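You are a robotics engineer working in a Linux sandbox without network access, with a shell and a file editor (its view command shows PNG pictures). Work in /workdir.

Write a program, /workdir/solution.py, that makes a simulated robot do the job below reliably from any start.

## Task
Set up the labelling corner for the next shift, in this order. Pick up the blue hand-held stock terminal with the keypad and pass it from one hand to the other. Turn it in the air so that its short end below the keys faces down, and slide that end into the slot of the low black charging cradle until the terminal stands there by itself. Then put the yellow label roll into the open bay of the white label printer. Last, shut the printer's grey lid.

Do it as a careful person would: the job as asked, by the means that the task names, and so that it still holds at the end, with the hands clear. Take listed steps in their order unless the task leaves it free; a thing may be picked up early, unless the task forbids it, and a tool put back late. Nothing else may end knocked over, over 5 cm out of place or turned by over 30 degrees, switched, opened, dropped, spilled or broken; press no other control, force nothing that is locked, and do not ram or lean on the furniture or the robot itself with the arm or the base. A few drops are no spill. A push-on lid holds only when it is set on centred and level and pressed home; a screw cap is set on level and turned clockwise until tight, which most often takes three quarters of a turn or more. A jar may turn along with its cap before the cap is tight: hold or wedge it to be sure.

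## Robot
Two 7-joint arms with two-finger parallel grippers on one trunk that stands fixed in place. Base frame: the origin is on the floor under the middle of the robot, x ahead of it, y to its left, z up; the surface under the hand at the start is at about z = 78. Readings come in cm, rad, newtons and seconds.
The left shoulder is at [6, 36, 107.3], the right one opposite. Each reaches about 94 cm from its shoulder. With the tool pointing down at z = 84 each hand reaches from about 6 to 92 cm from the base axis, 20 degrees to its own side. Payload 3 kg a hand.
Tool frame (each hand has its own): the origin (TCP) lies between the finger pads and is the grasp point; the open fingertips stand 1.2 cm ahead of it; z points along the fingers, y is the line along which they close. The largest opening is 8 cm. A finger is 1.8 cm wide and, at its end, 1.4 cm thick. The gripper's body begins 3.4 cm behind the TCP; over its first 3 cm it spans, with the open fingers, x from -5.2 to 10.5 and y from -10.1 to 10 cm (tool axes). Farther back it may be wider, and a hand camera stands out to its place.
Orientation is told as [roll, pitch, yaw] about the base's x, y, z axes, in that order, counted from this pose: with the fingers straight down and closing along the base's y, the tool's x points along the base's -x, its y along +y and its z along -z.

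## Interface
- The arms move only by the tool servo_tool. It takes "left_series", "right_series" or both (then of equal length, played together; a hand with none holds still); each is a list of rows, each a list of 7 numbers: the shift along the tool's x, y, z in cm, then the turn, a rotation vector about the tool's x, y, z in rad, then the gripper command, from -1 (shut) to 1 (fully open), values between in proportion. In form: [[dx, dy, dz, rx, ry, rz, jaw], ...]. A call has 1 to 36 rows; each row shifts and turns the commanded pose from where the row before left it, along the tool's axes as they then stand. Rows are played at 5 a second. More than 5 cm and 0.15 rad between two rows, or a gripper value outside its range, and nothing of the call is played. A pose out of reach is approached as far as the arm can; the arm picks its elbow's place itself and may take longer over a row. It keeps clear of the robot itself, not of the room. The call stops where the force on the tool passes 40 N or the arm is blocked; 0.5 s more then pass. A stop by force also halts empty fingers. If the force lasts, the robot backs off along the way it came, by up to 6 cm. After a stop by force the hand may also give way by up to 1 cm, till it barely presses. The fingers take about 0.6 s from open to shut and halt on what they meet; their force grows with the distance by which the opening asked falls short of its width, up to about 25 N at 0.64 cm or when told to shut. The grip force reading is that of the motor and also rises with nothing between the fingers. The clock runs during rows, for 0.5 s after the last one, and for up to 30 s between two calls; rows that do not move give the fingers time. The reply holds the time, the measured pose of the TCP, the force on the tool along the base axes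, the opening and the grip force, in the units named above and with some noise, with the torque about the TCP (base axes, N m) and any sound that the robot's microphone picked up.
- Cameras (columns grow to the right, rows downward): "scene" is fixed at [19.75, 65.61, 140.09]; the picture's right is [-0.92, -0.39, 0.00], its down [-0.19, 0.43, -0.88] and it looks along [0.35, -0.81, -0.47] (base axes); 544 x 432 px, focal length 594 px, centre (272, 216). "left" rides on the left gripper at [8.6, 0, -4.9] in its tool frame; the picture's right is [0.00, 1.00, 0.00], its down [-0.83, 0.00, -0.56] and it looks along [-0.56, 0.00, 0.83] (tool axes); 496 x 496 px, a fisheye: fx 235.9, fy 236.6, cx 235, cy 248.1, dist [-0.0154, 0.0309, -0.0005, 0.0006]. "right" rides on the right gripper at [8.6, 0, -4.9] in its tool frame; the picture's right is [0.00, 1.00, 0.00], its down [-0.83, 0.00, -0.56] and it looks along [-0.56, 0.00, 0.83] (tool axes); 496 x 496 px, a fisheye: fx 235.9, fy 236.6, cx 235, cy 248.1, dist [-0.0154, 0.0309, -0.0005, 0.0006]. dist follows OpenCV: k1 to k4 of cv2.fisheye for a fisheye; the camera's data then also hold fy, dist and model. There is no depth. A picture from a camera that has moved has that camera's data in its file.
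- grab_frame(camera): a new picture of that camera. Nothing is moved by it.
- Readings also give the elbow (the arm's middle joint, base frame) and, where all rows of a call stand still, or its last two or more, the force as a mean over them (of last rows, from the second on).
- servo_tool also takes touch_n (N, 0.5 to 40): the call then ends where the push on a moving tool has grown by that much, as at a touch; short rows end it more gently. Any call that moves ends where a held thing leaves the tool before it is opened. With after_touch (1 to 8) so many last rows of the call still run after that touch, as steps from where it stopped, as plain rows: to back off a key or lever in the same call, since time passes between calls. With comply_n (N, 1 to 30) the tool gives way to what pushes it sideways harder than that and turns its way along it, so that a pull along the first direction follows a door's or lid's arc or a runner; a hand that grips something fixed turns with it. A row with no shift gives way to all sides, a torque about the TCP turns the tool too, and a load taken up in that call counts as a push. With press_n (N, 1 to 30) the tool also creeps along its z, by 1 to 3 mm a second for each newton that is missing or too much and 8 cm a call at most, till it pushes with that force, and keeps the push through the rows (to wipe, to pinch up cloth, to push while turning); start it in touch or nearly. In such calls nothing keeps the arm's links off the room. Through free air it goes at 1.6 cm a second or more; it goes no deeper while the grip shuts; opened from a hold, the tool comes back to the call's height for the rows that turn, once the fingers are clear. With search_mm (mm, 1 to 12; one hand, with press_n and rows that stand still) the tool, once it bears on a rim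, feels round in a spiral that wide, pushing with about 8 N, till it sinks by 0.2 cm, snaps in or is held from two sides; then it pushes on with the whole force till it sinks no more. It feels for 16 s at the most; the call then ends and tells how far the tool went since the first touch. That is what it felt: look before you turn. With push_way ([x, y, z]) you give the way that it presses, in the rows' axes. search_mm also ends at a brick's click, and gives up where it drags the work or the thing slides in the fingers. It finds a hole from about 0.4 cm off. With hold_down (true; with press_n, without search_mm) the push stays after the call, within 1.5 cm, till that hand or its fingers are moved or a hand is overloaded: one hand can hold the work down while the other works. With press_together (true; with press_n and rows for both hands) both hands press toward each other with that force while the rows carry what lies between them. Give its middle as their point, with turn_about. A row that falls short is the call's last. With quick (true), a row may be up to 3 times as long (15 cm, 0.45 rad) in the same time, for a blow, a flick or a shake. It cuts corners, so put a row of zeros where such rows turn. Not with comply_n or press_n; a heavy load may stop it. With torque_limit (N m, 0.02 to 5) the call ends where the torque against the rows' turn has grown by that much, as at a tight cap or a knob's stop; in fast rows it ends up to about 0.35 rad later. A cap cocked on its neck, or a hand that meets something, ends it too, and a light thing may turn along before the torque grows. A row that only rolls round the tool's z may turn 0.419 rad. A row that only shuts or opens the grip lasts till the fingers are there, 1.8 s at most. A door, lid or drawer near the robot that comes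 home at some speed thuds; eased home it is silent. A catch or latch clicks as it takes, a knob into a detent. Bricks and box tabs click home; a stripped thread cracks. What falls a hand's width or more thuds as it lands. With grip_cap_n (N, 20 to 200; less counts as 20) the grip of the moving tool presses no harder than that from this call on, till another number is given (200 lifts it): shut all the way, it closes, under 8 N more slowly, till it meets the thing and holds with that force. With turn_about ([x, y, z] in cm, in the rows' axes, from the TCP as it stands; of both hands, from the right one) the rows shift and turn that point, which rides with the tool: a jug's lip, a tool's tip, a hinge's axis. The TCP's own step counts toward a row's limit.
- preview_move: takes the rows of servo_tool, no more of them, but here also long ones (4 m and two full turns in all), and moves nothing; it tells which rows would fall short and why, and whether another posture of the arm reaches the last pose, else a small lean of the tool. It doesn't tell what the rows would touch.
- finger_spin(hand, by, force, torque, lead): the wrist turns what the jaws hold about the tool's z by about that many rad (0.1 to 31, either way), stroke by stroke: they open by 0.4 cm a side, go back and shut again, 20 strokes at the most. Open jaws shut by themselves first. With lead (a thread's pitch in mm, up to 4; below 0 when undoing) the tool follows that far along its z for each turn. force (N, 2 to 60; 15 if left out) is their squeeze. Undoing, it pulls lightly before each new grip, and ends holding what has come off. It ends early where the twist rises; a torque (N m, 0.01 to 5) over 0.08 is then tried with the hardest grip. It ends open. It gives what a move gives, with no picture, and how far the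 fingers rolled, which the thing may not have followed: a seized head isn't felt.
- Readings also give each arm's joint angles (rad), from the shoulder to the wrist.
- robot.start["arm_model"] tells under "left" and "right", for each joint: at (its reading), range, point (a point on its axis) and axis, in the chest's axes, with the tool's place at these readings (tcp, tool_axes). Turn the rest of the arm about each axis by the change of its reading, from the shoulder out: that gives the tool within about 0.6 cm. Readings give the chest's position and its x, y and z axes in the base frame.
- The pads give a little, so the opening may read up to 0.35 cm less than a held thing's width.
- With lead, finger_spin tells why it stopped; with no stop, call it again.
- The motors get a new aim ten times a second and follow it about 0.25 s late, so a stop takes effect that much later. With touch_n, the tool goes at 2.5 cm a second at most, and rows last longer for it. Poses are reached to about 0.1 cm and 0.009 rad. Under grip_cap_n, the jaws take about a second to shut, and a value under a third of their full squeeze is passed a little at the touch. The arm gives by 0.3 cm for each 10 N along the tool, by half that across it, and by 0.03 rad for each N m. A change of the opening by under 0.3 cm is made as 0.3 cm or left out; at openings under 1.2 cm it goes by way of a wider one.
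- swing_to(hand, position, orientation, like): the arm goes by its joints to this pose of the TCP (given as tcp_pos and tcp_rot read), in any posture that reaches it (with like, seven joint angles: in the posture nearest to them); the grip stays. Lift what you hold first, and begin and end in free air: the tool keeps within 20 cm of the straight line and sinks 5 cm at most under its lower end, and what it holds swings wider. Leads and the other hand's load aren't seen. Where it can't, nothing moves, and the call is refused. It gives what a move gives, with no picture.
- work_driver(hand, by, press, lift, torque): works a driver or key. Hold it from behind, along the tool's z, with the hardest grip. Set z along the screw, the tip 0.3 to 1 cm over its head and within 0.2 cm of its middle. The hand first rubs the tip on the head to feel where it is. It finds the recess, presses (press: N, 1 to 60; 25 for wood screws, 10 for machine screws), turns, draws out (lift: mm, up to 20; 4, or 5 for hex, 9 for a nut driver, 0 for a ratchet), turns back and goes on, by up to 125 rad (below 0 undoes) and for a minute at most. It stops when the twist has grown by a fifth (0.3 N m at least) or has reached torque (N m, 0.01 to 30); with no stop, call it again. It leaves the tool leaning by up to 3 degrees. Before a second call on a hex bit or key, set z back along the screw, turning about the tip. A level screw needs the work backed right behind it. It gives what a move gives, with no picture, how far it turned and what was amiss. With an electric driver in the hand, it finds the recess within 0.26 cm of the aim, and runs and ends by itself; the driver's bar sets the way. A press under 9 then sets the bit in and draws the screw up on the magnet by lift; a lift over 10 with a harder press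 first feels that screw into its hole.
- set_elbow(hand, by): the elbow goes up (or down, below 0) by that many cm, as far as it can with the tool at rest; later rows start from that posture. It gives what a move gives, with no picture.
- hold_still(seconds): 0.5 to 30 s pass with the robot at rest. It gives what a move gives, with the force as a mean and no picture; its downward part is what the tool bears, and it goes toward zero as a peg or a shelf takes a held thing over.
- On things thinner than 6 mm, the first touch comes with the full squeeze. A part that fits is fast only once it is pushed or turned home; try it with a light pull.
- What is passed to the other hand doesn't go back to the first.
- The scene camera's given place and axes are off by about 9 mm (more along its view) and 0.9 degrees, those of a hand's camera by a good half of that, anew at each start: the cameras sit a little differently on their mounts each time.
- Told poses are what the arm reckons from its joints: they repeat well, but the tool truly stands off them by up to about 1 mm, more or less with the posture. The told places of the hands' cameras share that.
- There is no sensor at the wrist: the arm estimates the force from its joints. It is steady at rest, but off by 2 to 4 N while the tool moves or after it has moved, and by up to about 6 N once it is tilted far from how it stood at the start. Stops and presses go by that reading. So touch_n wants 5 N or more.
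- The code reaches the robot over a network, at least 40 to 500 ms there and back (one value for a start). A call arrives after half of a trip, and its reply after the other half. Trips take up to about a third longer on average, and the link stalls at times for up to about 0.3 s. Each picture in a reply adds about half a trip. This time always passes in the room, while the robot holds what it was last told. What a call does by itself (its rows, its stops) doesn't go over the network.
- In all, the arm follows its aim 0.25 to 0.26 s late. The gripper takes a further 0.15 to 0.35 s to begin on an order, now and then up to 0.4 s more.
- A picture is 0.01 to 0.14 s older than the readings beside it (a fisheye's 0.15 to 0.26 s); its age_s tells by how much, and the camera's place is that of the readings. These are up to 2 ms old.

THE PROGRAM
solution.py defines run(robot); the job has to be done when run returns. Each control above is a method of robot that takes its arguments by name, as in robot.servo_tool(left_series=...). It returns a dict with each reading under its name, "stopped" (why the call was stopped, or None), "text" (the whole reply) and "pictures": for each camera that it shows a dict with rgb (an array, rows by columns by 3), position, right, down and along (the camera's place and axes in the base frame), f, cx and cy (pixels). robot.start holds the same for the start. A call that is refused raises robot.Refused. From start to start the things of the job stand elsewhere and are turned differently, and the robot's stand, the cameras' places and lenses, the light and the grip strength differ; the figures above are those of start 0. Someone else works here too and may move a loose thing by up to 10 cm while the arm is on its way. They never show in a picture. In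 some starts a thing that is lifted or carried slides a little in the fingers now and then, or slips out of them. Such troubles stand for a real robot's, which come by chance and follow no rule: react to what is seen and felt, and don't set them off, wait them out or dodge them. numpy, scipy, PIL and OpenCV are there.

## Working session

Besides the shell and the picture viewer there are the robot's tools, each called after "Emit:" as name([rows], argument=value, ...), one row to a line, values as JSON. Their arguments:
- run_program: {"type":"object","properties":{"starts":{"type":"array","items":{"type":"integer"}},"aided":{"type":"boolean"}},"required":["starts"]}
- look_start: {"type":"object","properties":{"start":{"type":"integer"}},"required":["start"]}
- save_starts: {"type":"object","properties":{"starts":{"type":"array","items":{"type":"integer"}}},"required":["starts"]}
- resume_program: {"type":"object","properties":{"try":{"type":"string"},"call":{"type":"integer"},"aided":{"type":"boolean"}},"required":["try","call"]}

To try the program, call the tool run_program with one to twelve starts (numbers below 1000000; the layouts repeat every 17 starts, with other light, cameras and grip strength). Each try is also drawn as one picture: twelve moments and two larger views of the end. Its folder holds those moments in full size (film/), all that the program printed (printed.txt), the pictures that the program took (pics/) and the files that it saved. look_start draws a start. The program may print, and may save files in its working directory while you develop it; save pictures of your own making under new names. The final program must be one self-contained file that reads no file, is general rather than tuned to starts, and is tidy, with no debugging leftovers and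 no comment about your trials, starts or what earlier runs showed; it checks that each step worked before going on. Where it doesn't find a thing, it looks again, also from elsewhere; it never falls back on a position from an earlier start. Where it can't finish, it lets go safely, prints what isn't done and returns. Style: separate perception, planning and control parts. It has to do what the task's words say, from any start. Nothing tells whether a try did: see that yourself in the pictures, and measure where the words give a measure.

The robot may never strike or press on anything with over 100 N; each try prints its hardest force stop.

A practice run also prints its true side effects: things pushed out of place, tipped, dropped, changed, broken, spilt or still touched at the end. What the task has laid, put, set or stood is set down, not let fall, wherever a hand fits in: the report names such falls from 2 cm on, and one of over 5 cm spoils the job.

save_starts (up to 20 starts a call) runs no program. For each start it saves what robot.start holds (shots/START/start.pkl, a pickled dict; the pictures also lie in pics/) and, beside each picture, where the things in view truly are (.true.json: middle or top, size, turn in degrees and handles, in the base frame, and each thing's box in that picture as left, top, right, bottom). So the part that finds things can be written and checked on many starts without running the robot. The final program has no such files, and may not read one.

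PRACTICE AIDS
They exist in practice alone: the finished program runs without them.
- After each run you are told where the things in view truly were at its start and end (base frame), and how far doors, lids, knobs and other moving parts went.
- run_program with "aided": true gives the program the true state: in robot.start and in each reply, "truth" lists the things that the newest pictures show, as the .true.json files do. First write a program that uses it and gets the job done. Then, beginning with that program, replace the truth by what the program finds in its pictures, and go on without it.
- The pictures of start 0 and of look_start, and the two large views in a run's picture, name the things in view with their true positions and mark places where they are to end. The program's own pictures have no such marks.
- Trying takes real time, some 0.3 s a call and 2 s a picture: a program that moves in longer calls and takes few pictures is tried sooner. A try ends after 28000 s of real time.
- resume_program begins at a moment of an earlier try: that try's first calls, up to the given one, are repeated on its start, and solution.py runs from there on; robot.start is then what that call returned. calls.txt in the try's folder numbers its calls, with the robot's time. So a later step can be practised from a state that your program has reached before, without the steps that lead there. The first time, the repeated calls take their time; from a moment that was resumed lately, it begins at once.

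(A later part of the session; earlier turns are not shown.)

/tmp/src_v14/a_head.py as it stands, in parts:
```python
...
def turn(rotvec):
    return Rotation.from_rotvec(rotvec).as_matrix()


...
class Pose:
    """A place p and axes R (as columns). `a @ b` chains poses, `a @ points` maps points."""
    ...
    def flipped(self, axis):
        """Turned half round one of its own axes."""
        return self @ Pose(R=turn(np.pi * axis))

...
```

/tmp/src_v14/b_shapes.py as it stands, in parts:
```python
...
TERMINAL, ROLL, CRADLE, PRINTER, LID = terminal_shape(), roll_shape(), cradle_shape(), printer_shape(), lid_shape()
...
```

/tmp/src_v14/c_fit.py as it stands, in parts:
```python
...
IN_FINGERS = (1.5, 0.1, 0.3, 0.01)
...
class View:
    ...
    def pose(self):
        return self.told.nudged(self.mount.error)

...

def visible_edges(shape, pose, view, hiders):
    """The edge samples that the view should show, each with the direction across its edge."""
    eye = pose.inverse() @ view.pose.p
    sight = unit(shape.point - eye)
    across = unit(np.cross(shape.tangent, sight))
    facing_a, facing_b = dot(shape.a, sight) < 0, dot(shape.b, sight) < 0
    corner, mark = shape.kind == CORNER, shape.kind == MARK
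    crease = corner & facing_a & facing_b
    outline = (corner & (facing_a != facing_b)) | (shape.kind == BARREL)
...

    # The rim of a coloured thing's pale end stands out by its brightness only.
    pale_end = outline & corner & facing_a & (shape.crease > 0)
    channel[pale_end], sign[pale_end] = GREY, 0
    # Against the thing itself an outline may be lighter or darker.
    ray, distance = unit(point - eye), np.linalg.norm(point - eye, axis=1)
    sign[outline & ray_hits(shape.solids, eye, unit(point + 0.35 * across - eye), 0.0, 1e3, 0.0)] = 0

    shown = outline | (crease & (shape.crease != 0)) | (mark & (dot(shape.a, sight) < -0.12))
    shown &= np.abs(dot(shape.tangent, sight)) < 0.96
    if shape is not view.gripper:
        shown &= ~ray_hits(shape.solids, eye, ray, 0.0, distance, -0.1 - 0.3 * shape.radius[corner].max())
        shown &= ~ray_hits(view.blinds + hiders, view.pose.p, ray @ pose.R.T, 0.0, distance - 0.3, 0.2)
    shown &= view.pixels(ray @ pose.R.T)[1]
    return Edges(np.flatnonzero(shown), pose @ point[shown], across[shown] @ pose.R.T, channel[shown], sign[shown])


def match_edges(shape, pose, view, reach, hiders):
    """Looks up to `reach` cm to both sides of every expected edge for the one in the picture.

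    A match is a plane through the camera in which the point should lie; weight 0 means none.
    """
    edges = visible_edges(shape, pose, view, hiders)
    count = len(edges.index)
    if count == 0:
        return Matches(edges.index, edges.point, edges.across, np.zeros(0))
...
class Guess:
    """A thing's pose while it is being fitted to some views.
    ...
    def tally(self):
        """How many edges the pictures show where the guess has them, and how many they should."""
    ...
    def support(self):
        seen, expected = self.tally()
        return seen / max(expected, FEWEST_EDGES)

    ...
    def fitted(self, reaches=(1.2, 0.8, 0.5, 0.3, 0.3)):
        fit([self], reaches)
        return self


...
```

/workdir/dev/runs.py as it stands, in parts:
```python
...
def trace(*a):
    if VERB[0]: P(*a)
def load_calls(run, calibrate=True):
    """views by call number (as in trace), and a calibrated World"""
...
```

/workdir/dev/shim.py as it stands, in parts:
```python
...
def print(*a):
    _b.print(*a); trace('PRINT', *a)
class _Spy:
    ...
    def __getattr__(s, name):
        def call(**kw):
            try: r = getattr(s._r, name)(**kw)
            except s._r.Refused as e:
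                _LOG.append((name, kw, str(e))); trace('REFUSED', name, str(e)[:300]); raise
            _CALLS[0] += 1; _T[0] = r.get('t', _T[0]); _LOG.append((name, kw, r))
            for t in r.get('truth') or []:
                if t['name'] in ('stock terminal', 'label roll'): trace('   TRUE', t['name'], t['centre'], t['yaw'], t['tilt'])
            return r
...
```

View /tmp/o.png

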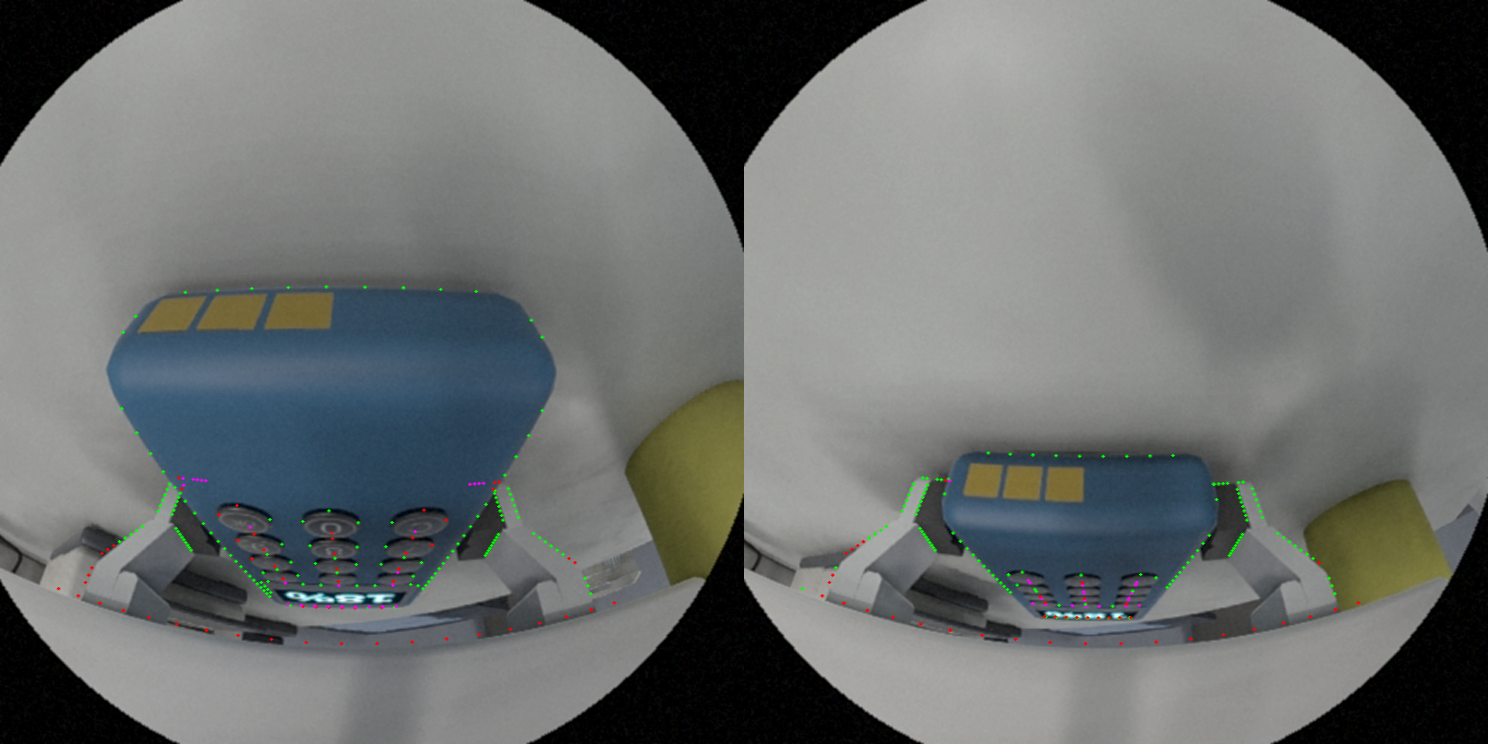

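```bash
cd /workdir; cat > /tmp/a.py <<'E'
import re,sys,glob,os
def load(th):
    g={}
    s=open('/workdir/dev/runs.py').read()
    exec(s,g)
    return g
exec(open('/workdir/dev/runs.py').read())
import inspect
code=open('/workdir/src/c_fit.py').read()
i=code.index('def visible_edges'); j=code.index('def match_edges')
exec(code[i:j].replace('< -0.12))','< -TH[0]))'))
TH=[0.12]
for run in ('018_start28','018_start34','018_start39','014_start19'):
    V,w=load_calls(run)
    tr=open(f'/workdir/runs/{run}/trace.txt').read()
    ns=[int(m) for m in re.findall(r'#(\d+) t\d+ in hand terminal 1',tr)]
    for n in ns[:5]+ns[-1:]:
        v=V[n]; t=v.truth.get('stock terminal')
        if not t or abs(t['tilt']-90)>2: continue
        base=Pose(t['centre'],turn(np.radians(t['yaw']+90)*Z))
        s=f'{run} {n}'
        for th in (0.12,0.2,0.26,0.32):
            TH[0]=th
            g=max((Guess(TERMINAL,b,[v],v.tool.R[:,1],IN_FINGERS,v.blinds).fitted((1.0,0.6,0.4,0.3,0.2)) for b in (base,base.flipped(Z))),key=Guess.support)
            s+=f' | {g.support():.2f} n{g.tally()[1]} {g.pose.p-base.p}'
        print(s)
    TH[0]=0.12
E
python /tmp/a.py
```

```text
018_start28 39 | 0.64 n58 [-0.03 -0.02  0.05] | 0.64 n58 [-0.03 -0.02  0.05] | 0.64 n58 [-0.03 -0.02  0.05] | 0.64 n58 [-0.03 -0.02  0.05]
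018_start28 66 | 0.73 n131 [-0.08 -0.02  0.13] | 0.77 n121 [-0.07 -0.01  0.13] | 0.80 n101 [-0.07 -0.01  0.14] | 0.86 n83 [-0.07 -0.01  0.14]
018_start28 94 | 0.60 n90 [-0.02  0.    0.04] | 0.91 n59 [-0.02  0.01  0.05] | 1.00 n47 [-0.02  0.01  0.05] | 1.00 n47 [-0.02  0.01  0.05]
018_start28 108 | 0.85 n125 [-0.05  0.03  0.09] | 0.85 n125 [-0.05  0.03  0.09] | 0.85 n119 [-0.05  0.03  0.09] | 0.86 n100 [-0.04  0.03  0.1 ]
018_start34 39 | 0.84 n148 [-0.07 -0.01  0.05] | 0.84 n148 [-0.07 -0.01  0.05] | 0.84 n131 [-0.07 -0.01  0.05] | 0.84 n113 [-0.06 -0.01  0.06]
018_start34 64 | 0.81 n149 [-0.08 -0.02  0.05] | 0.81 n149 [-0.08 -0.02  0.05] | 0.83 n131 [-0.08 -0.02  0.06] | 0.83 n113 [-0.08 -0.02  0.06]
018_start39 39 | 0.76 n48 [-0.05  0.11 -0.02] | 0.76 n48 [-0.05  0.11 -0.02] | 0.76 n48 [-0.05  0.11 -0.02] | 0.76 n48 [-0.05  0.11 -0.02]
014_start19 36 | 0.84 n146 [-0.03  0.08  0.03] | 0.84 n146 [-0.03  0.08  0.03] | 0.86 n135 [-0.03  0.08  0.04] | 0.85 n123 [-0.03  0.08  0.04]
014_start19 74 | 0.77 n146 [-0.09  0.    0.08] | 0.77 n146 [-0.09  0.    0.08] | 0.83 n135 [-0.09  0.    0.08] | 0.81 n123 [-0.09  0.    0.08]
014_start19 100 | 0.78 n146 [-0.03 -0.02  0.08] | 0.78 n146 [-0.03 -0.02  0.08] | 0.83 n135 [-0.03 -0.02  0.08] | 0.82 n123 [-0.03 -0.02  0.08]
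```

```bash
cd /workdir; ls; wc -l src/*; cat build.sh; grep -n "0\.12" src/c_fit.py; grep -n "PASSING_GRIPS" -A6 src/f_plan.py | head -60; grep -n "def leaves_screen_end_free" -A25 src/f_plan.py
```

```text
build.sh
dev
pics
runs
shots
solution.py
src
start0
summ.py
  129 src/a_head.py
  171 src/b_shapes.py
  282 src/c_fit.py
  189 src/d_find.py
  178 src/e_world.py
  288 src/f_plan.py
  143 src/g_hand.py
  430 src/h_job.py
 1810 total
#!/bin/bash
# build.sh dev [extra] | final
cd /workdir
if [ "$1" = final ]; then cat src/[a-z]_*.py | grep -v '^ *trace(' > solution.py
else cat src/[a-z]_*.py $2 dev/shim.py > solution.py; fi
python -c "import solution" && wc -l solution.py
61:                          ramp(blue, 0.25, 0.42) * ramp(blue - 2 * greenish, 0.08, 0.2) * ramp(grey, 0.12, 0.25),
143:    shown = outline | (crease & (shape.crease != 0)) | (mark & (dot(shape.a, sight) < -0.12))
276:            outer, inner = (view.along(sight + side * edge.across)[0][..., GREY] for side in (0.12, -0.12))
166:PASSING_GRIPS = [grip for grip in terminal_grips((-1.2, -2.5, -4.0, -5.8), (0, -8, 12, 20))
167-                 if leaves_screen_end_free(grip.tool)]
168-TAKING_GRIPS = [Grip(Pose((TERMINAL_HALF[0] - 2.6) * X, np.column_stack([side * Y, -side * Z, -X])),
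169-                     2 * TERMINAL_HALF[2], 1.0 - side) for side in (1, -1)]
170-DOCKING_GRIPS = terminal_grips((4.6, 5.5), (38, 30, 20, 55, 70)) + TAKING_GRIPS
171-ANY_GRIPS = terminal_grips((0.0, 2.5, -2.5, 4.6, -4.6, 6.0, -6.0), (0, 20, 38, -12), (-X, X))
172-
159:def leaves_screen_end_free(tool):
160-    """Whether a hand at this pose in the terminal's frame leaves room for the other one."""
161-    points = tool @ hand_points(FULL_OPENING)
162-    return points[np.linalg.norm(points[:, 1:], axis=1) < 13.0, 0].max() < 5.6
163-
164-
165-# The first hand leaves the screen end free, the second one takes that end and so leaves the foot free.
166-PASSING_GRIPS = [grip for grip in terminal_grips((-1.2, -2.5, -4.0, -5.8), (0, -8, 12, 20))
167-                 if leaves_screen_end_free(grip.tool)]
168-TAKING_GRIPS = [Grip(Pose((TERMINAL_HALF[0] - 2.6) * X, np.column_stack([side * Y, -side * Z, -X])),
169-                     2 * TERMINAL_HALF[2], 1.0 - side) for side in (1, -1)]
170-DOCKING_GRIPS = terminal_grips((4.6, 5.5), (38, 30, 20, 55, 70)) + TAKING_GRIPS
171-ANY_GRIPS = terminal_grips((0.0, 2.5, -2.5, 4.6, -4.6, 6.0, -6.0), (0, 20, 38, -12), (-X, X))
172-
173-
174-def roll_grips(pose, liked_yaw):
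175-    """Shallow grips, because the fingers reach only a little way into the bay.
176-
177-    Close to the shoulder the hand has to lean outwards.
178-    """
179-    core = pose.R[:, 2] * np.sign(pose.R[2, 2] or 1.0)
180-    if core[2] > 0.7:
181-        up, ways = core, [(yaw, 0.6, 0.8 * abs(wrapped(yaw - liked_yaw))) for yaw in ALL_YAWS]
182-    else:
183-        up, ways = unit(Z - core[2] * core), [(heading(core) + quarters * np.pi / 2, depth, dislike) for
184-                                              quarters, depth, dislike in ((1, 0.9, 0), (3, 0.9, 0), (0, 2.3, 3), (2, 2.3, 3))]
```

```bash
cd /workdir; cat src/a_head.py src/b_shapes.py
```

```text
"""Sets up the labelling corner: docks the stock terminal, loads the label roll, shuts the lid.

The file has four parts: geometry, perception (what is where), planning (where the hands
should go) and control (moving, feeling and checking). Lengths are in cm, angles in rad.
"""
from collections import namedtuple
from contextlib import suppress
from itertools import product

import cv2
import numpy as np
from scipy import ndimage
from scipy.linalg import block_diag
from scipy.spatial.transform import Rotation

HANDS = ("left", "right")
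COUNTER_Z = 78.0

# Terminal frame: x towards the screen end, y across, z out of the keypad, origin in the middle.
TERMINAL_HALF = np.array([7.75, 3.5, 1.2])
KEYPAD = (-5.3, 2.9)
# Roll frame: z along the core, origin in the middle.
ROLL_RADIUS = 3.1
ROLL_HALF = 3.1
# Cradle frame: origin on the counter under the slot, x towards the tall back wall.
SLOT_FLOOR = 1.8
SLOT_MOUTH = 5.3
CRADLE_TOP = 7.7
# Printer frame: origin on the counter under the bay, x towards the hinge.
BAY_HALF = 4.85
BAY_FLOOR = 1.4
BAY_RIM = 9.0
TRAY_TOP = 3.5
HINGE = np.array([5.55, 0.0, 9.4])
LID_LENGTH = 11.6
LID_OPEN = np.radians(100)
# Tool frame.
FINGERTIP = 1.25
FULL_OPENING = 8.0
# The arms: the wrist lies behind the tool and beside its axis, within a span from the shoulder.
SHOULDERS = {"left": np.array([6.0, 36.0, 107.3]), "right": np.array([6.0, -36.0, 107.3])}
WRIST_BEHIND, WRIST_BESIDE = 20.7, 8.8
ARM_FOLDED, ARM_STRETCHED = 18.3, 71.9


# ======================================================================================
# Geometry
# ======================================================================================

X, Y, Z = np.eye(3)
TOOL_DOWN = np.diag([-1.0, 1.0, -1.0])


def unit(v):
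    return v / np.maximum(np.linalg.norm(v, axis=-1, keepdims=True), 1e-9)


def dot(a, b):
    return (a * b).sum(-1)


def turn(rotvec):
    return Rotation.from_rotvec(rotvec).as_matrix()


def rotvec_of(matrix):
    return Rotation.from_matrix(matrix).as_rotvec()


def tipping(start, end):
    """The smallest turn that brings one direction onto another."""
    return turn(unit(np.cross(start, end)) * np.arccos(np.clip(start @ end, -1.0, 1.0)))


def heading(direction):
    return float(np.arctan2(direction[1], direction[0]))


def wrapped(angle, lowest=-np.pi):
    return (angle - lowest) % (2 * np.pi) + lowest


def tool_axes(yaw=0.0, pitch=0.0, roll=0.0):
    """The tool's axes for an orientation as the robot tells it."""
    return Rotation.from_euler("xyz", [roll, pitch, yaw]).as_matrix() @ TOOL_DOWN


class Pose:
    """A place p and axes R (as columns). `a @ b` chains poses, `a @ points` maps points."""

    def __init__(self, p=(0.0, 0.0, 0.0), R=None):
        self.p = np.array(p, float)
        self.R = np.eye(3) if R is None else np.array(R, float)

    def __matmul__(self, other):
        if isinstance(other, Pose):
            return Pose(self.p + self.R @ other.p, self.R @ other.R)
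        return np.asarray(other, float) @ self.R.T + self.p

    def inverse(self):
        return Pose(-self.R.T @ self.p, self.R.T)

    def shifted(self, step):
        return Pose(self.p + step, self.R)

    def at_height(self, z):
        return Pose([self.p[0], self.p[1], z], self.R)

    def nudged(self, twist):
        """Moved by a shift and a rotation vector, both in the pose's own axes."""
        return self @ Pose(twist[:3], turn(twist[3:]))

    def twist_to(self, other):
        relative = self.inverse() @ other
        return np.r_[relative.p, rotvec_of(relative.R)]

    def flipped(self, axis):
        """Turned half round one of its own axes."""
        return self @ Pose(R=turn(np.pi * axis))

    def near(self, other, shift, angle):
        twist = self.twist_to(other)
        return np.linalg.norm(twist[:3]) <= shift and np.linalg.norm(twist[3:]) <= angle

    @property
    def yaw(self):
        return heading(self.R[:, 0])


# ======================================================================================
# Perception: the shapes of the things
# ======================================================================================

GREY, BLUE, YELLOW = range(3)
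CORNER, MARK, BARREL = range(3)
Solid = namedtuple("Solid", "pose half")


class Shape:
    """Sample points on a thing's edges, and boxes that stand for its bulk.

    Each sample lies between two faces with the normals a and b. `outline` is the sign with
    which `channel` changes when leaving the thing (0: either); `crease` is the sign with which
    the brightness changes from face a to face b (0: no edge is expected there). For a mark on a
    flat face, a is the face's normal and b points out of the mark.
    """

    FIELDS = ("point", "tangent", "a", "b", "radius", "kind", "channel", "outline", "crease")

    def __init__(self, name):
        self.name, self.solids = name, []
        self._samples = []

    def finished(self):
        for name, column in zip(self.FIELDS, zip(*self._samples)):
            setattr(self, name, np.array(column))
        return self

    def line(self, start, end, a, b, kind=MARK, radius=0.0, channel=GREY, outline=1, crease=0, gap=0.6):
        start, end = np.array(start, float), np.array(end, float)
        count = max(1, round(np.linalg.norm(end - start) / gap))
        for part in (np.arange(count) + 0.5) / count:
            self._samples.append((start + part * (end - start), unit(end - start), a, b,
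                                  radius, kind, channel, outline, crease))

    def ring(self, centre, size, a, count, kind=MARK, channel=GREY, outline=1, crease=0):
        """A circle in a plane across z."""
        for angle in np.linspace(0, 2 * np.pi, count, endpoint=False):
            out = np.array([np.cos(angle), np.sin(angle), 0.0])
            self._samples.append((centre + size * out, np.cross(Z, out), a, out,
                                  0.0, kind, channel, outline, crease))

    def patch(self, x0, x1, y0, y1, z, channel=GREY, outline=1):
        """A rectangular mark on a face that looks along z."""
        for start, end, out in (((x0, y0), (x0, y1), -X), ((x1, y0), (x1, y1), X),
                                ((x0, y0), (x1, y0), -Y), ((x0, y1), (x1, y1), Y)):
            self.line((*start, z), (*end, z), Z, out, channel=channel, outline=outline)

    def bulk(self, low, high):
        low, high = np.array(low, float), np.array(high, float)
        self.solids.append(Solid(Pose((low + high) / 2), (high - low) / 2))

    def box(self, low, high, radius=0.0, channel=GREY, outline=1, crease=0, bottom=True):
        """A box with rounded edges; `crease` holds for the edges round its top."""
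        self.bulk(low, high)
        centre, inner = self.solids[-1].pose.p, self.solids[-1].half - radius
        for first, second, along in ((Z, X, Y), (Z, Y, X), (X, Y, Z)):
            for a in (first, -first):
                if a[2] < 0 and not bottom:
                    continue
                for b in (second, -second):
                    middle = centre + inner * (a + b)
                    self.line(middle - inner * along, middle + inner * along, a, b, CORNER, radius,
                              channel, outline, crease if a[2] > 0 else 0)


def terminal_shape():
    shape = Shape("terminal")
    shape.box(-TERMINAL_HALF, TERMINAL_HALF, 0.75, BLUE, -1)
    shape.patch(2.15, 6.7, -2.78, 2.78, 1.22, BLUE, 1)
    for x in (0.85, -0.65, -2.15, -3.65):
        for y in (-1.8, 0.0, 1.8):
            shape.ring(np.array([x, y, 1.25]), 0.56, Z, 4, channel=BLUE)
    return shape.finished()


def roll_shape():
    shape = Shape("label roll")
    for x, y in ((2.86, 1.18), (2.2, 2.2), (1.18, 2.86)):
        shape.bulk([-x, -y, -ROLL_HALF], [x, y, ROLL_HALF])
    for end in (Z, -Z):
        shape.line(-0.9 * ROLL_HALF * end, 0.9 * ROLL_HALF * end, X, X, BARREL, ROLL_RADIUS, YELLOW, -1)
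        shape.ring(ROLL_HALF * end, ROLL_RADIUS, end, 28, CORNER, YELLOW, -1, 1)
        shape.ring(ROLL_HALF * end, 1.2, end, 14)
    return shape.finished()


def cradle_shape():
    shape = Shape("cradle")
    look = dict(radius=0.3, crease=-1, bottom=False)
    shape.box([-5.0, -5.2, 0.0], [5.0, 5.2, SLOT_FLOOR], **look)
    shape.box([1.45, -4.9, 1.5], [3.15, 4.9, CRADLE_TOP], **look)
    shape.box([-2.7, -4.9, 1.5], [-1.45, 4.9, 4.7], **look)
    shape.box([-1.45, 3.8, 1.5], [1.45, 4.9, SLOT_MOUTH], **look)
    shape.box([-1.45, -4.9, 1.5], [1.45, -3.8, SLOT_MOUTH], **look)
    return shape.finished()


def printer_shape():
    shape = Shape("printer")
    shape.bulk([-11.25, -6.0, 0.0], [-4.85, 6.0, BAY_RIM])
    shape.bulk([4.85, -6.0, 0.0], [5.75, 6.0, BAY_RIM])
    shape.box([-16.25, -4.0, 3.3], [-11.25, 4.0, TRAY_TOP])
    shape.patch(-4.85, 4.85, -4.9, 4.9, BAY_FLOOR)
    for side in (-1, 1):
        shape.bulk([-4.85, min(4.9 * side, 6 * side), 0.0], [4.85, max(4.9 * side, 6 * side), BAY_RIM])
        shape.ring(np.array([-9.5, 4.0 * side, BAY_RIM + 0.03]), 0.85, Z, 12)
        shape.line([-4.5, 4.9 * side, BAY_RIM], [4.5, 4.9 * side, BAY_RIM], Z, -side * Y, outline=-1)
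        shape.line([-10.5, 5.9 * side, BAY_RIM], [4.5, 5.9 * side, BAY_RIM], Z, side * Y, outline=-1)
        shape.line([-5.0, 2.0 * side, BAY_RIM], [-5.0, 4.5 * side, BAY_RIM], Z, X, outline=-1)
        shape.line([-10.5, 6.0 * side, BAY_FLOOR], [5.0, 6.0 * side, BAY_FLOOR], side * Y, Z)
    return shape.finished()


def lid_shape():
    """Lid frame: origin on the hinge, axes as the printer's when the lid is shut."""
    shape = Shape("lid")
    shape.box([-LID_LENGTH, -5.9, -0.25], [-0.8, 5.9, 0.25], 0.2, outline=0)
    return shape.finished()


def gripper_shape(opening):
    """What a hand's camera sees of its own fingers and palm."""
    shape = Shape("gripper")
    shape.line([2.2, -6.0, -3.64], [2.2, 6.0, -3.64], -Z, -X, outline=0)
    shape.bulk([-3.2, -10.2, -13.0], [2.2, 10.2, -3.7])
    for side in (-1, 1):
        def at(x, out, z):
            return x, side * (opening / 2 + out), z
        out = side * Y
        shape.line(at(0.88, 0.92, -0.5), at(0.88, 0.92, 0.7), X, out, gap=0.15)
        shape.line(at(0.7, 0.8, -0.7), at(-0.7, 0.8, -0.7), -Z, out, gap=0.15)
        shape.line(at(0.88, 0.2, 0.87), at(0.88, 0.75, 0.87), X, Z, outline=0, gap=0.15)
        shape.line(at(0.88, 0.95, 0.87), at(0.88, 1.25, 0.87), X, Z, outline=0, gap=0.15)
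        shape.line(at(0.88, 1.39, -0.5), at(0.88, 1.39, 0.7), X, out, outline=0, gap=0.2)
        shape.line(at(0.9, 1.6, -0.9), at(1.0, 2.55, -2.15), X, out, outline=0, gap=0.2)
        shape.line(at(1.03, 2.58, -2.45), at(1.03, 2.58, -3.1), X, out, outline=0, gap=0.2)
        for low, high in ((at(-0.9, 0.0, -0.9), at(0.9, 1.4, 0.9)), (at(-1.0, 0.6, -3.7), at(1.0, 2.6, -0.9))):
            shape.bulk(np.minimum(low, high), np.maximum(low, high))
    return shape.finished()


TERMINAL, ROLL, CRADLE, PRINTER, LID = terminal_shape(), roll_shape(), cradle_shape(), printer_shape(), lid_shape()
THINGS = (PRINTER, CRADLE, TERMINAL, ROLL)
# The docked terminal in the cradle's frame: with its keys to the front, or else to the back.
SEATS = [Pose((SLOT_FLOOR + TERMINAL_HALF[0]) * Z, np.column_stack([Z, side * Y, -side * X])) for side in (1, -1)]


def lid_pose(printer, angle):
    return printer @ Pose(HINGE, turn(angle * Y))


def placed(shape, pose):
    return [Solid(pose @ solid.pose, solid.half) for solid in shape.solids]


def ray_hits(solids, origin, rays, near, far, margin):
    """Which rays meet one of the boxes, grown by `margin`, between the distances near and far."""
    hit = np.zeros(len(rays), bool)
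    for solid in solids:
        start = (origin - solid.pose.p) @ solid.pose.R
        way = rays @ solid.pose.R
        way = np.where(np.abs(way) < 1e-9, 1e-9, way)
        half = np.maximum(solid.half + margin, 0.02)
        first, second = (-half - start) / way, (half - start) / way
        enter = np.maximum(np.minimum(first, second).max(1), near)
        hit |= enter < np.minimum(np.maximum(first, second).min(1), far)
    return hit
```

```bash
cd /workdir; cat src/c_fit.py
```

```text
# ======================================================================================
# Perception: pictures, and fitting shapes to them
# ======================================================================================

PIXEL = 1 / 236
LENS_CIRCLE = 1.08
MOUNT_SPREAD = np.array([0.2, 0.2, 0.3, 0.007, 0.007, 0.007])
FAINTEST_EDGE = np.array([0.012, 0.008, 0.008])
ON_COUNTER = (3.0, 0.02, 0.5, 0.001)
PROPPED = (3.0, 1.5, 0.5, 0.3)
SEATED = (0.5, 0.5, 0.05, 0.05)
IN_FINGERS = (1.5, 0.1, 0.3, 0.01)
FEWEST_EDGES = 25


def ramp(value, none, full):
    return np.clip((value - none) / (full - none), 0.0, 1.0)


class Mount:
    """Where a camera is told to sit on its tool, and the twist by which it is truly off."""

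    def __init__(self, picture, tool):
        left, _, right = np.linalg.svd(np.array([picture["right"], picture["down"], picture["along"]]).T)
        self.told = tool.inverse() @ Pose(picture["position"], left @ right)
        self.first, self.error = np.zeros(6), np.zeros(6)


class View:
    """One picture of a hand's fisheye camera, with the pose and opening of that hand."""

    def __init__(self, picture, mount, tool, opening):
        self.told = tool @ mount.told
        self.mount, self.tool, self.gripper = mount, tool, gripper_shape(opening)
        self.focal = np.array([picture["f"], picture.get("fy", picture["f"])])
        self.centre = np.array([picture["cx"], picture["cy"]])
        self.lens = np.r_[np.array(picture["dist"])[::-1], 1.0]
        self.blinds = placed(self.gripper, tool)
        self.channels = self._channels(picture["rgb"])
        self.paints = self._paints(self.channels)
        self.bare = self._bare(self.channels)
        self.size = np.array(self.channels.shape[1::-1])

    @staticmethod
    def _channels(rgb):
        """Brightness, blueness and yellowness, with the bright grey surfaces taken as (1, 0, 0)."""
        colour = cv2.GaussianBlur(rgb.astype(np.float32), (0, 0), 0.7)
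        pixels = colour[::4, ::4].reshape(-1, 3)
        level = pixels.min(1)
        white = np.median(pixels[level >= np.percentile(level, 75)], axis=0)
        red, green, blue = np.moveaxis(colour / np.maximum(white, 1.0), -1, 0)
        return np.dstack([(red + green + blue) / 3, blue - red, (red + green) / 2 - blue])

    @staticmethod
    def _paints(channels):
        """How well, from 0 to 1, each pixel passes for pale, blue, yellow and black."""
        grey = channels[..., GREY]
        blue, yellow = channels[..., BLUE] / (grey + 0.1), channels[..., YELLOW] / (grey + 0.1)
        greenish = blue + yellow
        return np.dstack([ramp(grey, 0.35, 0.6) * ramp(np.abs(blue), 0.35, 0.2),
                          ramp(blue, 0.25, 0.42) * ramp(blue - 2 * greenish, 0.08, 0.2) * ramp(grey, 0.12, 0.25),
                          ramp(yellow - 2 * np.abs(greenish), 0.15, 0.4), ramp(grey, 0.35, 0.18)])

    @staticmethod
    def _bare(channels):
        """1 where the picture shows a wide, plain, pale surface such as the counter's."""
        level = np.log(channels[..., GREY] + 0.15)
        detail = np.abs(cv2.GaussianBlur(level, (0, 0), 1.2) - cv2.GaussianBlur(level, (0, 0), 2.6))
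        grey, blue, _ = np.moveaxis(cv2.GaussianBlur(channels, (0, 0), 1.2), -1, 0)
        plain = (detail < 0.016) & (grey > 0.33) & (np.abs(blue) < 0.16 * (grey + 0.1))
        brush = cv2.getStructuringElement(cv2.MORPH_ELLIPSE, (13, 13))
        regions, _ = ndimage.label(cv2.morphologyEx(plain.astype(np.uint8), cv2.MORPH_OPEN, brush))
        wide = (np.bincount(regions.ravel()) > 2000)[regions] & (regions > 0)
        return cv2.dilate(wide.astype(np.float32), np.ones((5, 5), np.uint8))

    @property
    def pose(self):
        return self.told.nudged(self.mount.error)

    def pixels(self, rays):
        """Where directions in the base frame show in the picture, and whether they do."""
        local = rays @ self.pose.R
        side = np.maximum(np.hypot(local[..., 0], local[..., 1]), 1e-9)
        angle = np.arctan2(side, local[..., 2])
        radius = angle * np.polyval(self.lens, np.minimum(angle, 1.6) ** 2)
        spot = local[..., :2] * (radius / side)[..., None] * self.focal + self.centre
        return spot, (angle < LENS_CIRCLE) & ((spot > 1) & (spot < self.size - 2)).all(-1)

    def rays(self, spots):
        flat = (np.asarray(spots, float) - self.centre) / self.focal
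        radius = np.maximum(np.linalg.norm(flat, axis=-1), 1e-9)
        angle = radius
        for _ in range(6):
            angle = radius / np.polyval(self.lens, angle ** 2)
        local = np.concatenate([flat * (np.sin(angle) / radius)[..., None], np.cos(angle)[..., None]], -1)
        return local @ self.pose.R.T

    def along(self, rays, image=None):
        """The picture's values along a two-dimensional array of directions."""
        spot, inside = self.pixels(rays)
        spot = spot.astype(np.float32)
        return cv2.remap(self.channels if image is None else image, spot[..., 0], spot[..., 1],
                         cv2.INTER_LINEAR), inside

    def at(self, points, image=None):
        """The picture's values at a two-dimensional array of points, and which of them it shows."""
        origin = self.pose.p
        rays = points - origin
        values, inside = self.along(rays, image)
        hidden = ray_hits(self.blinds, origin, rays.reshape(-1, 3), 0.0, 1.0, 0.3)
        return values, inside & ~hidden.reshape(inside.shape)


Edges = namedtuple("Edges", "index point across channel sign")
Matches = namedtuple("Matches", "index point normal weight")


def visible_edges(shape, pose, view, hiders):
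    """The edge samples that the view should show, each with the direction across its edge."""
    eye = pose.inverse() @ view.pose.p
    sight = unit(shape.point - eye)
    across = unit(np.cross(shape.tangent, sight))
    facing_a, facing_b = dot(shape.a, sight) < 0, dot(shape.b, sight) < 0
    corner, mark = shape.kind == CORNER, shape.kind == MARK
    crease = corner & facing_a & facing_b
    outline = (corner & (facing_a != facing_b)) | (shape.kind == BARREL)
    outward = np.where(mark[:, None], shape.b, np.where(crease[:, None], shape.b - shape.a, shape.a + shape.b))
    across *= np.where((dot(across, outward) < 0) & (shape.kind != BARREL), -1, 1)[:, None]
    # A round edge shows its outline where the line of sight grazes it.
    square = shape.point - eye - dot(shape.point - eye, shape.tangent)[:, None] * shape.tangent
    graze = np.minimum(shape.radius / np.maximum(np.linalg.norm(square, axis=1), 1e-9), 0.9)[:, None] * outline[:, None]
    across = across * np.sqrt(1 - graze ** 2) - unit(square) * graze
    point = shape.point + shape.radius[:, None] * np.where(crease[:, None], unit(shape.a + shape.b), across)
    channel, sign = shape.channel.copy(), np.where(crease, shape.crease, shape.outline)

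    # The rim of a coloured thing's pale end stands out by its brightness only.
    pale_end = outline & corner & facing_a & (shape.crease > 0)
    channel[pale_end], sign[pale_end] = GREY, 0
    # Against the thing itself an outline may be lighter or darker.
    ray, distance = unit(point - eye), np.linalg.norm(point - eye, axis=1)
    sign[outline & ray_hits(shape.solids, eye, unit(point + 0.35 * across - eye), 0.0, 1e3, 0.0)] = 0

    shown = outline | (crease & (shape.crease != 0)) | (mark & (dot(shape.a, sight) < -0.12))
    shown &= np.abs(dot(shape.tangent, sight)) < 0.96
    if shape is not view.gripper:
        shown &= ~ray_hits(shape.solids, eye, ray, 0.0, distance, -0.1 - 0.3 * shape.radius[corner].max())
        shown &= ~ray_hits(view.blinds + hiders, view.pose.p, ray @ pose.R.T, 0.0, distance - 0.3, 0.2)
    shown &= view.pixels(ray @ pose.R.T)[1]
    return Edges(np.flatnonzero(shown), pose @ point[shown], across[shown] @ pose.R.T, channel[shown], sign[shown])


def match_edges(shape, pose, view, reach, hiders):
    """Looks up to `reach` cm to both sides of every expected edge for the one in the picture.

    A match is a plane through the camera in which the point should lie; weight 0 means none.
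    """
    edges = visible_edges(shape, pose, view, hiders)
    count = len(edges.index)
    if count == 0:
        return Matches(edges.index, edges.point, edges.across, np.zeros(0))
    sight = edges.point - view.pose.p
    span = np.maximum(reach / np.linalg.norm(sight, axis=1), 3 * PIXEL)
    sight = unit(sight)
    across = unit(edges.across - dot(edges.across, sight)[:, None] * sight)
    steps = np.linspace(-1, 1, 31)
    rays = sight[:, None] + (span[:, None] * steps)[..., None] * across[:, None]
    beside = 1.2 * PIXEL * np.cross(sight, across)[:, None]
    values, inside = view.along(rays)
    values = (values + view.along(rays + beside)[0] + view.along(rays - beside)[0]) / 3
    rows = np.arange(count)
    profile = ndimage.gaussian_filter1d(values[rows, :, edges.channel], 1.0, axis=1, mode="nearest")
    stride = span * (steps[1] - steps[0])
    slope = np.gradient(profile, axis=1) / np.minimum(stride / PIXEL, 1.0)[:, None]
    slope = np.where(edges.sign[:, None] == 0, np.abs(slope), slope * edges.sign[:, None])
    before, here, after = slope[:, :-2], slope[:, 1:-1], slope[:, 2:]
    peaks = (here >= before) & (here > after) & inside[:, 1:-1] & (here > FAINTEST_EDGE[edges.channel, None])
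    merit = np.where(peaks, here * np.exp(-1.5 * steps[1:-1] ** 2), 0.0)
    best = merit.argmax(1)
    before, here, after = before[rows, best], here[rows, best], after[rows, best]
    fine = np.clip(0.5 * (after - before) / np.maximum(2 * here - before - after, 1e-9), -0.5, 0.5)
    offset = span * steps[1:-1][best] + fine * stride
    weight = np.where(merit[rows, best] > 0, np.minimum(here / (4 * FAINTEST_EDGE[edges.channel]), 1.0), 0.0)
    return Matches(edges.index, edges.point, unit(across - offset[:, None] * sight), weight)


class Guess:
    """A thing's pose while it is being fitted to some views.

    It lies on a plane with the given normal; `leeway` tells how far it may slide, lift, turn
    and tip there. `hiders` are the solids that may stand in front of it.
    """

    def __init__(self, shape, pose, views, normal, leeway, hiders=()):
        self.shape, self.pose, self.first, self.views, self.hiders = shape, pose, pose, views, list(hiders)
        self.normal = normal
        along = np.outer(normal @ pose.R, normal @ pose.R)
        slide, lift, spin, tip = np.array(leeway) ** -2.0
        self.stiffness = block_diag(slide * (np.eye(3) - along) + lift * along,
                                    tip * (np.eye(3) - along) + spin * along)
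        if shape is ROLL:
            self.stiffness[5, 5] += 1e8

    def matches(self, reach):
        return [(view, match_edges(self.shape, self.pose, view, reach, self.hiders)) for view in self.views]

    def rival(self, pose, leeway):
        return Guess(self.shape, pose, self.views, self.normal, leeway, self.hiders)

    def tally(self):
        """How many edges the pictures show where the guess has them, and how many they should."""
        seen = expected = 0
        for view, found in self.matches(0.4):
            sight = found.point - view.pose.p
            slack = np.maximum(1.3 * PIXEL * np.linalg.norm(sight, axis=1), 0.15)
            seen += np.sum((np.abs(dot(found.normal, sight)) < slack) * np.minimum(2 * found.weight, 1.0))
            expected += len(found.index)
        return seen, expected

    def support(self):
        seen, expected = self.tally()
        return seen / max(expected, FEWEST_EDGES)

    def evidence(self):
        """The edges that speak for the guess, less those that speak against it."""
        seen, expected = self.tally()
        return 2 * seen - expected

    def fitted(self, reaches=(1.2, 0.8, 0.5, 0.3, 0.3)):
        fit([self], reaches)
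        return self


def fit(guesses, reaches, mounts=()):
    """Moves the guesses, and the cameras' mounts where given, onto the pictures' edges."""
    slot = {item: slice(6 * i, 6 * i + 6) for i, item in enumerate([*guesses, *mounts])}
    stiffness = block_diag(*[guess.stiffness for guess in guesses], *[np.diag(MOUNT_SPREAD ** -2.0)] * len(mounts))
    for reach in reaches:
        blocks = []
        for guess in guesses:
            for view, found in guess.matches(reach):
                camera, axes = view.pose, guess.pose.R
                sight = found.point - camera.p
                distance = np.linalg.norm(sight, axis=1)
                pull = found.normal / distance[:, None]
                jacobian = np.zeros((len(distance), len(stiffness)))
                jacobian[:, slot[guess]] = np.hstack([pull @ axes, np.cross(found.point - guess.pose.p, pull) @ axes])
                if view.mount in mounts:
                    jacobian[:, slot[view.mount]] = -np.hstack([pull @ camera.R, np.cross(sight, pull) @ camera.R])
                blocks.append((jacobian, dot(pull, sight), found.weight / (PIXEL ** 2 + (0.1 / distance) ** 2),
                               np.maximum(0.25 * reach / distance, 0.8 * PIXEL)))
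        jacobian, error, weight, tolerance = (np.concatenate(part) for part in zip(*blocks))
        strayed = np.concatenate([guess.first.twist_to(guess.pose) for guess in guesses]
                                 + [mount.error - mount.first for mount in mounts])
        step = np.zeros(len(stiffness))
        for _ in range(5):
            weighted = jacobian.T * (weight / (1 + ((error + jacobian @ step) / tolerance) ** 2))
            step = -np.linalg.solve(weighted @ jacobian + stiffness, weighted @ error + stiffness @ strayed)
        for guess in guesses:
            guess.pose = guess.pose.nudged(step[slot[guess]])
        for mount in mounts:
            mount.error = mount.error + step[slot[mount]]


def seat_camera(views):
    """Finds roughly how a camera sits on its mount from where its own open fingers show."""
    mount = views[0].mount
    mount.error = np.zeros(6)
    edges = [visible_edges(view.gripper, view.tool, view, []) for view in views]
    best = np.zeros(3)
    for span in (1.4, 0.25):
        steps = np.linspace(-span, span, 15)
        shifts = best + np.stack(np.meshgrid(steps, steps, 1.5 * steps), -1).reshape(-1, 3)
        merit = 0.0
        for view, edge in zip(views, edges):
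            sight = edge.point - view.told.p - (shifts @ view.told.R.T)[:, None]
            outer, inner = (view.along(sight + side * edge.across)[0][..., GREY] for side in (0.12, -0.12))
            change = outer - inner
            merit += np.where(edge.sign == 0, 0.5 * np.abs(change), change * edge.sign).clip(-0.25, 0.25).sum(1)
        best = shifts[merit.argmax()]
    mount.first = mount.error = np.r_[best, np.zeros(3)]
```

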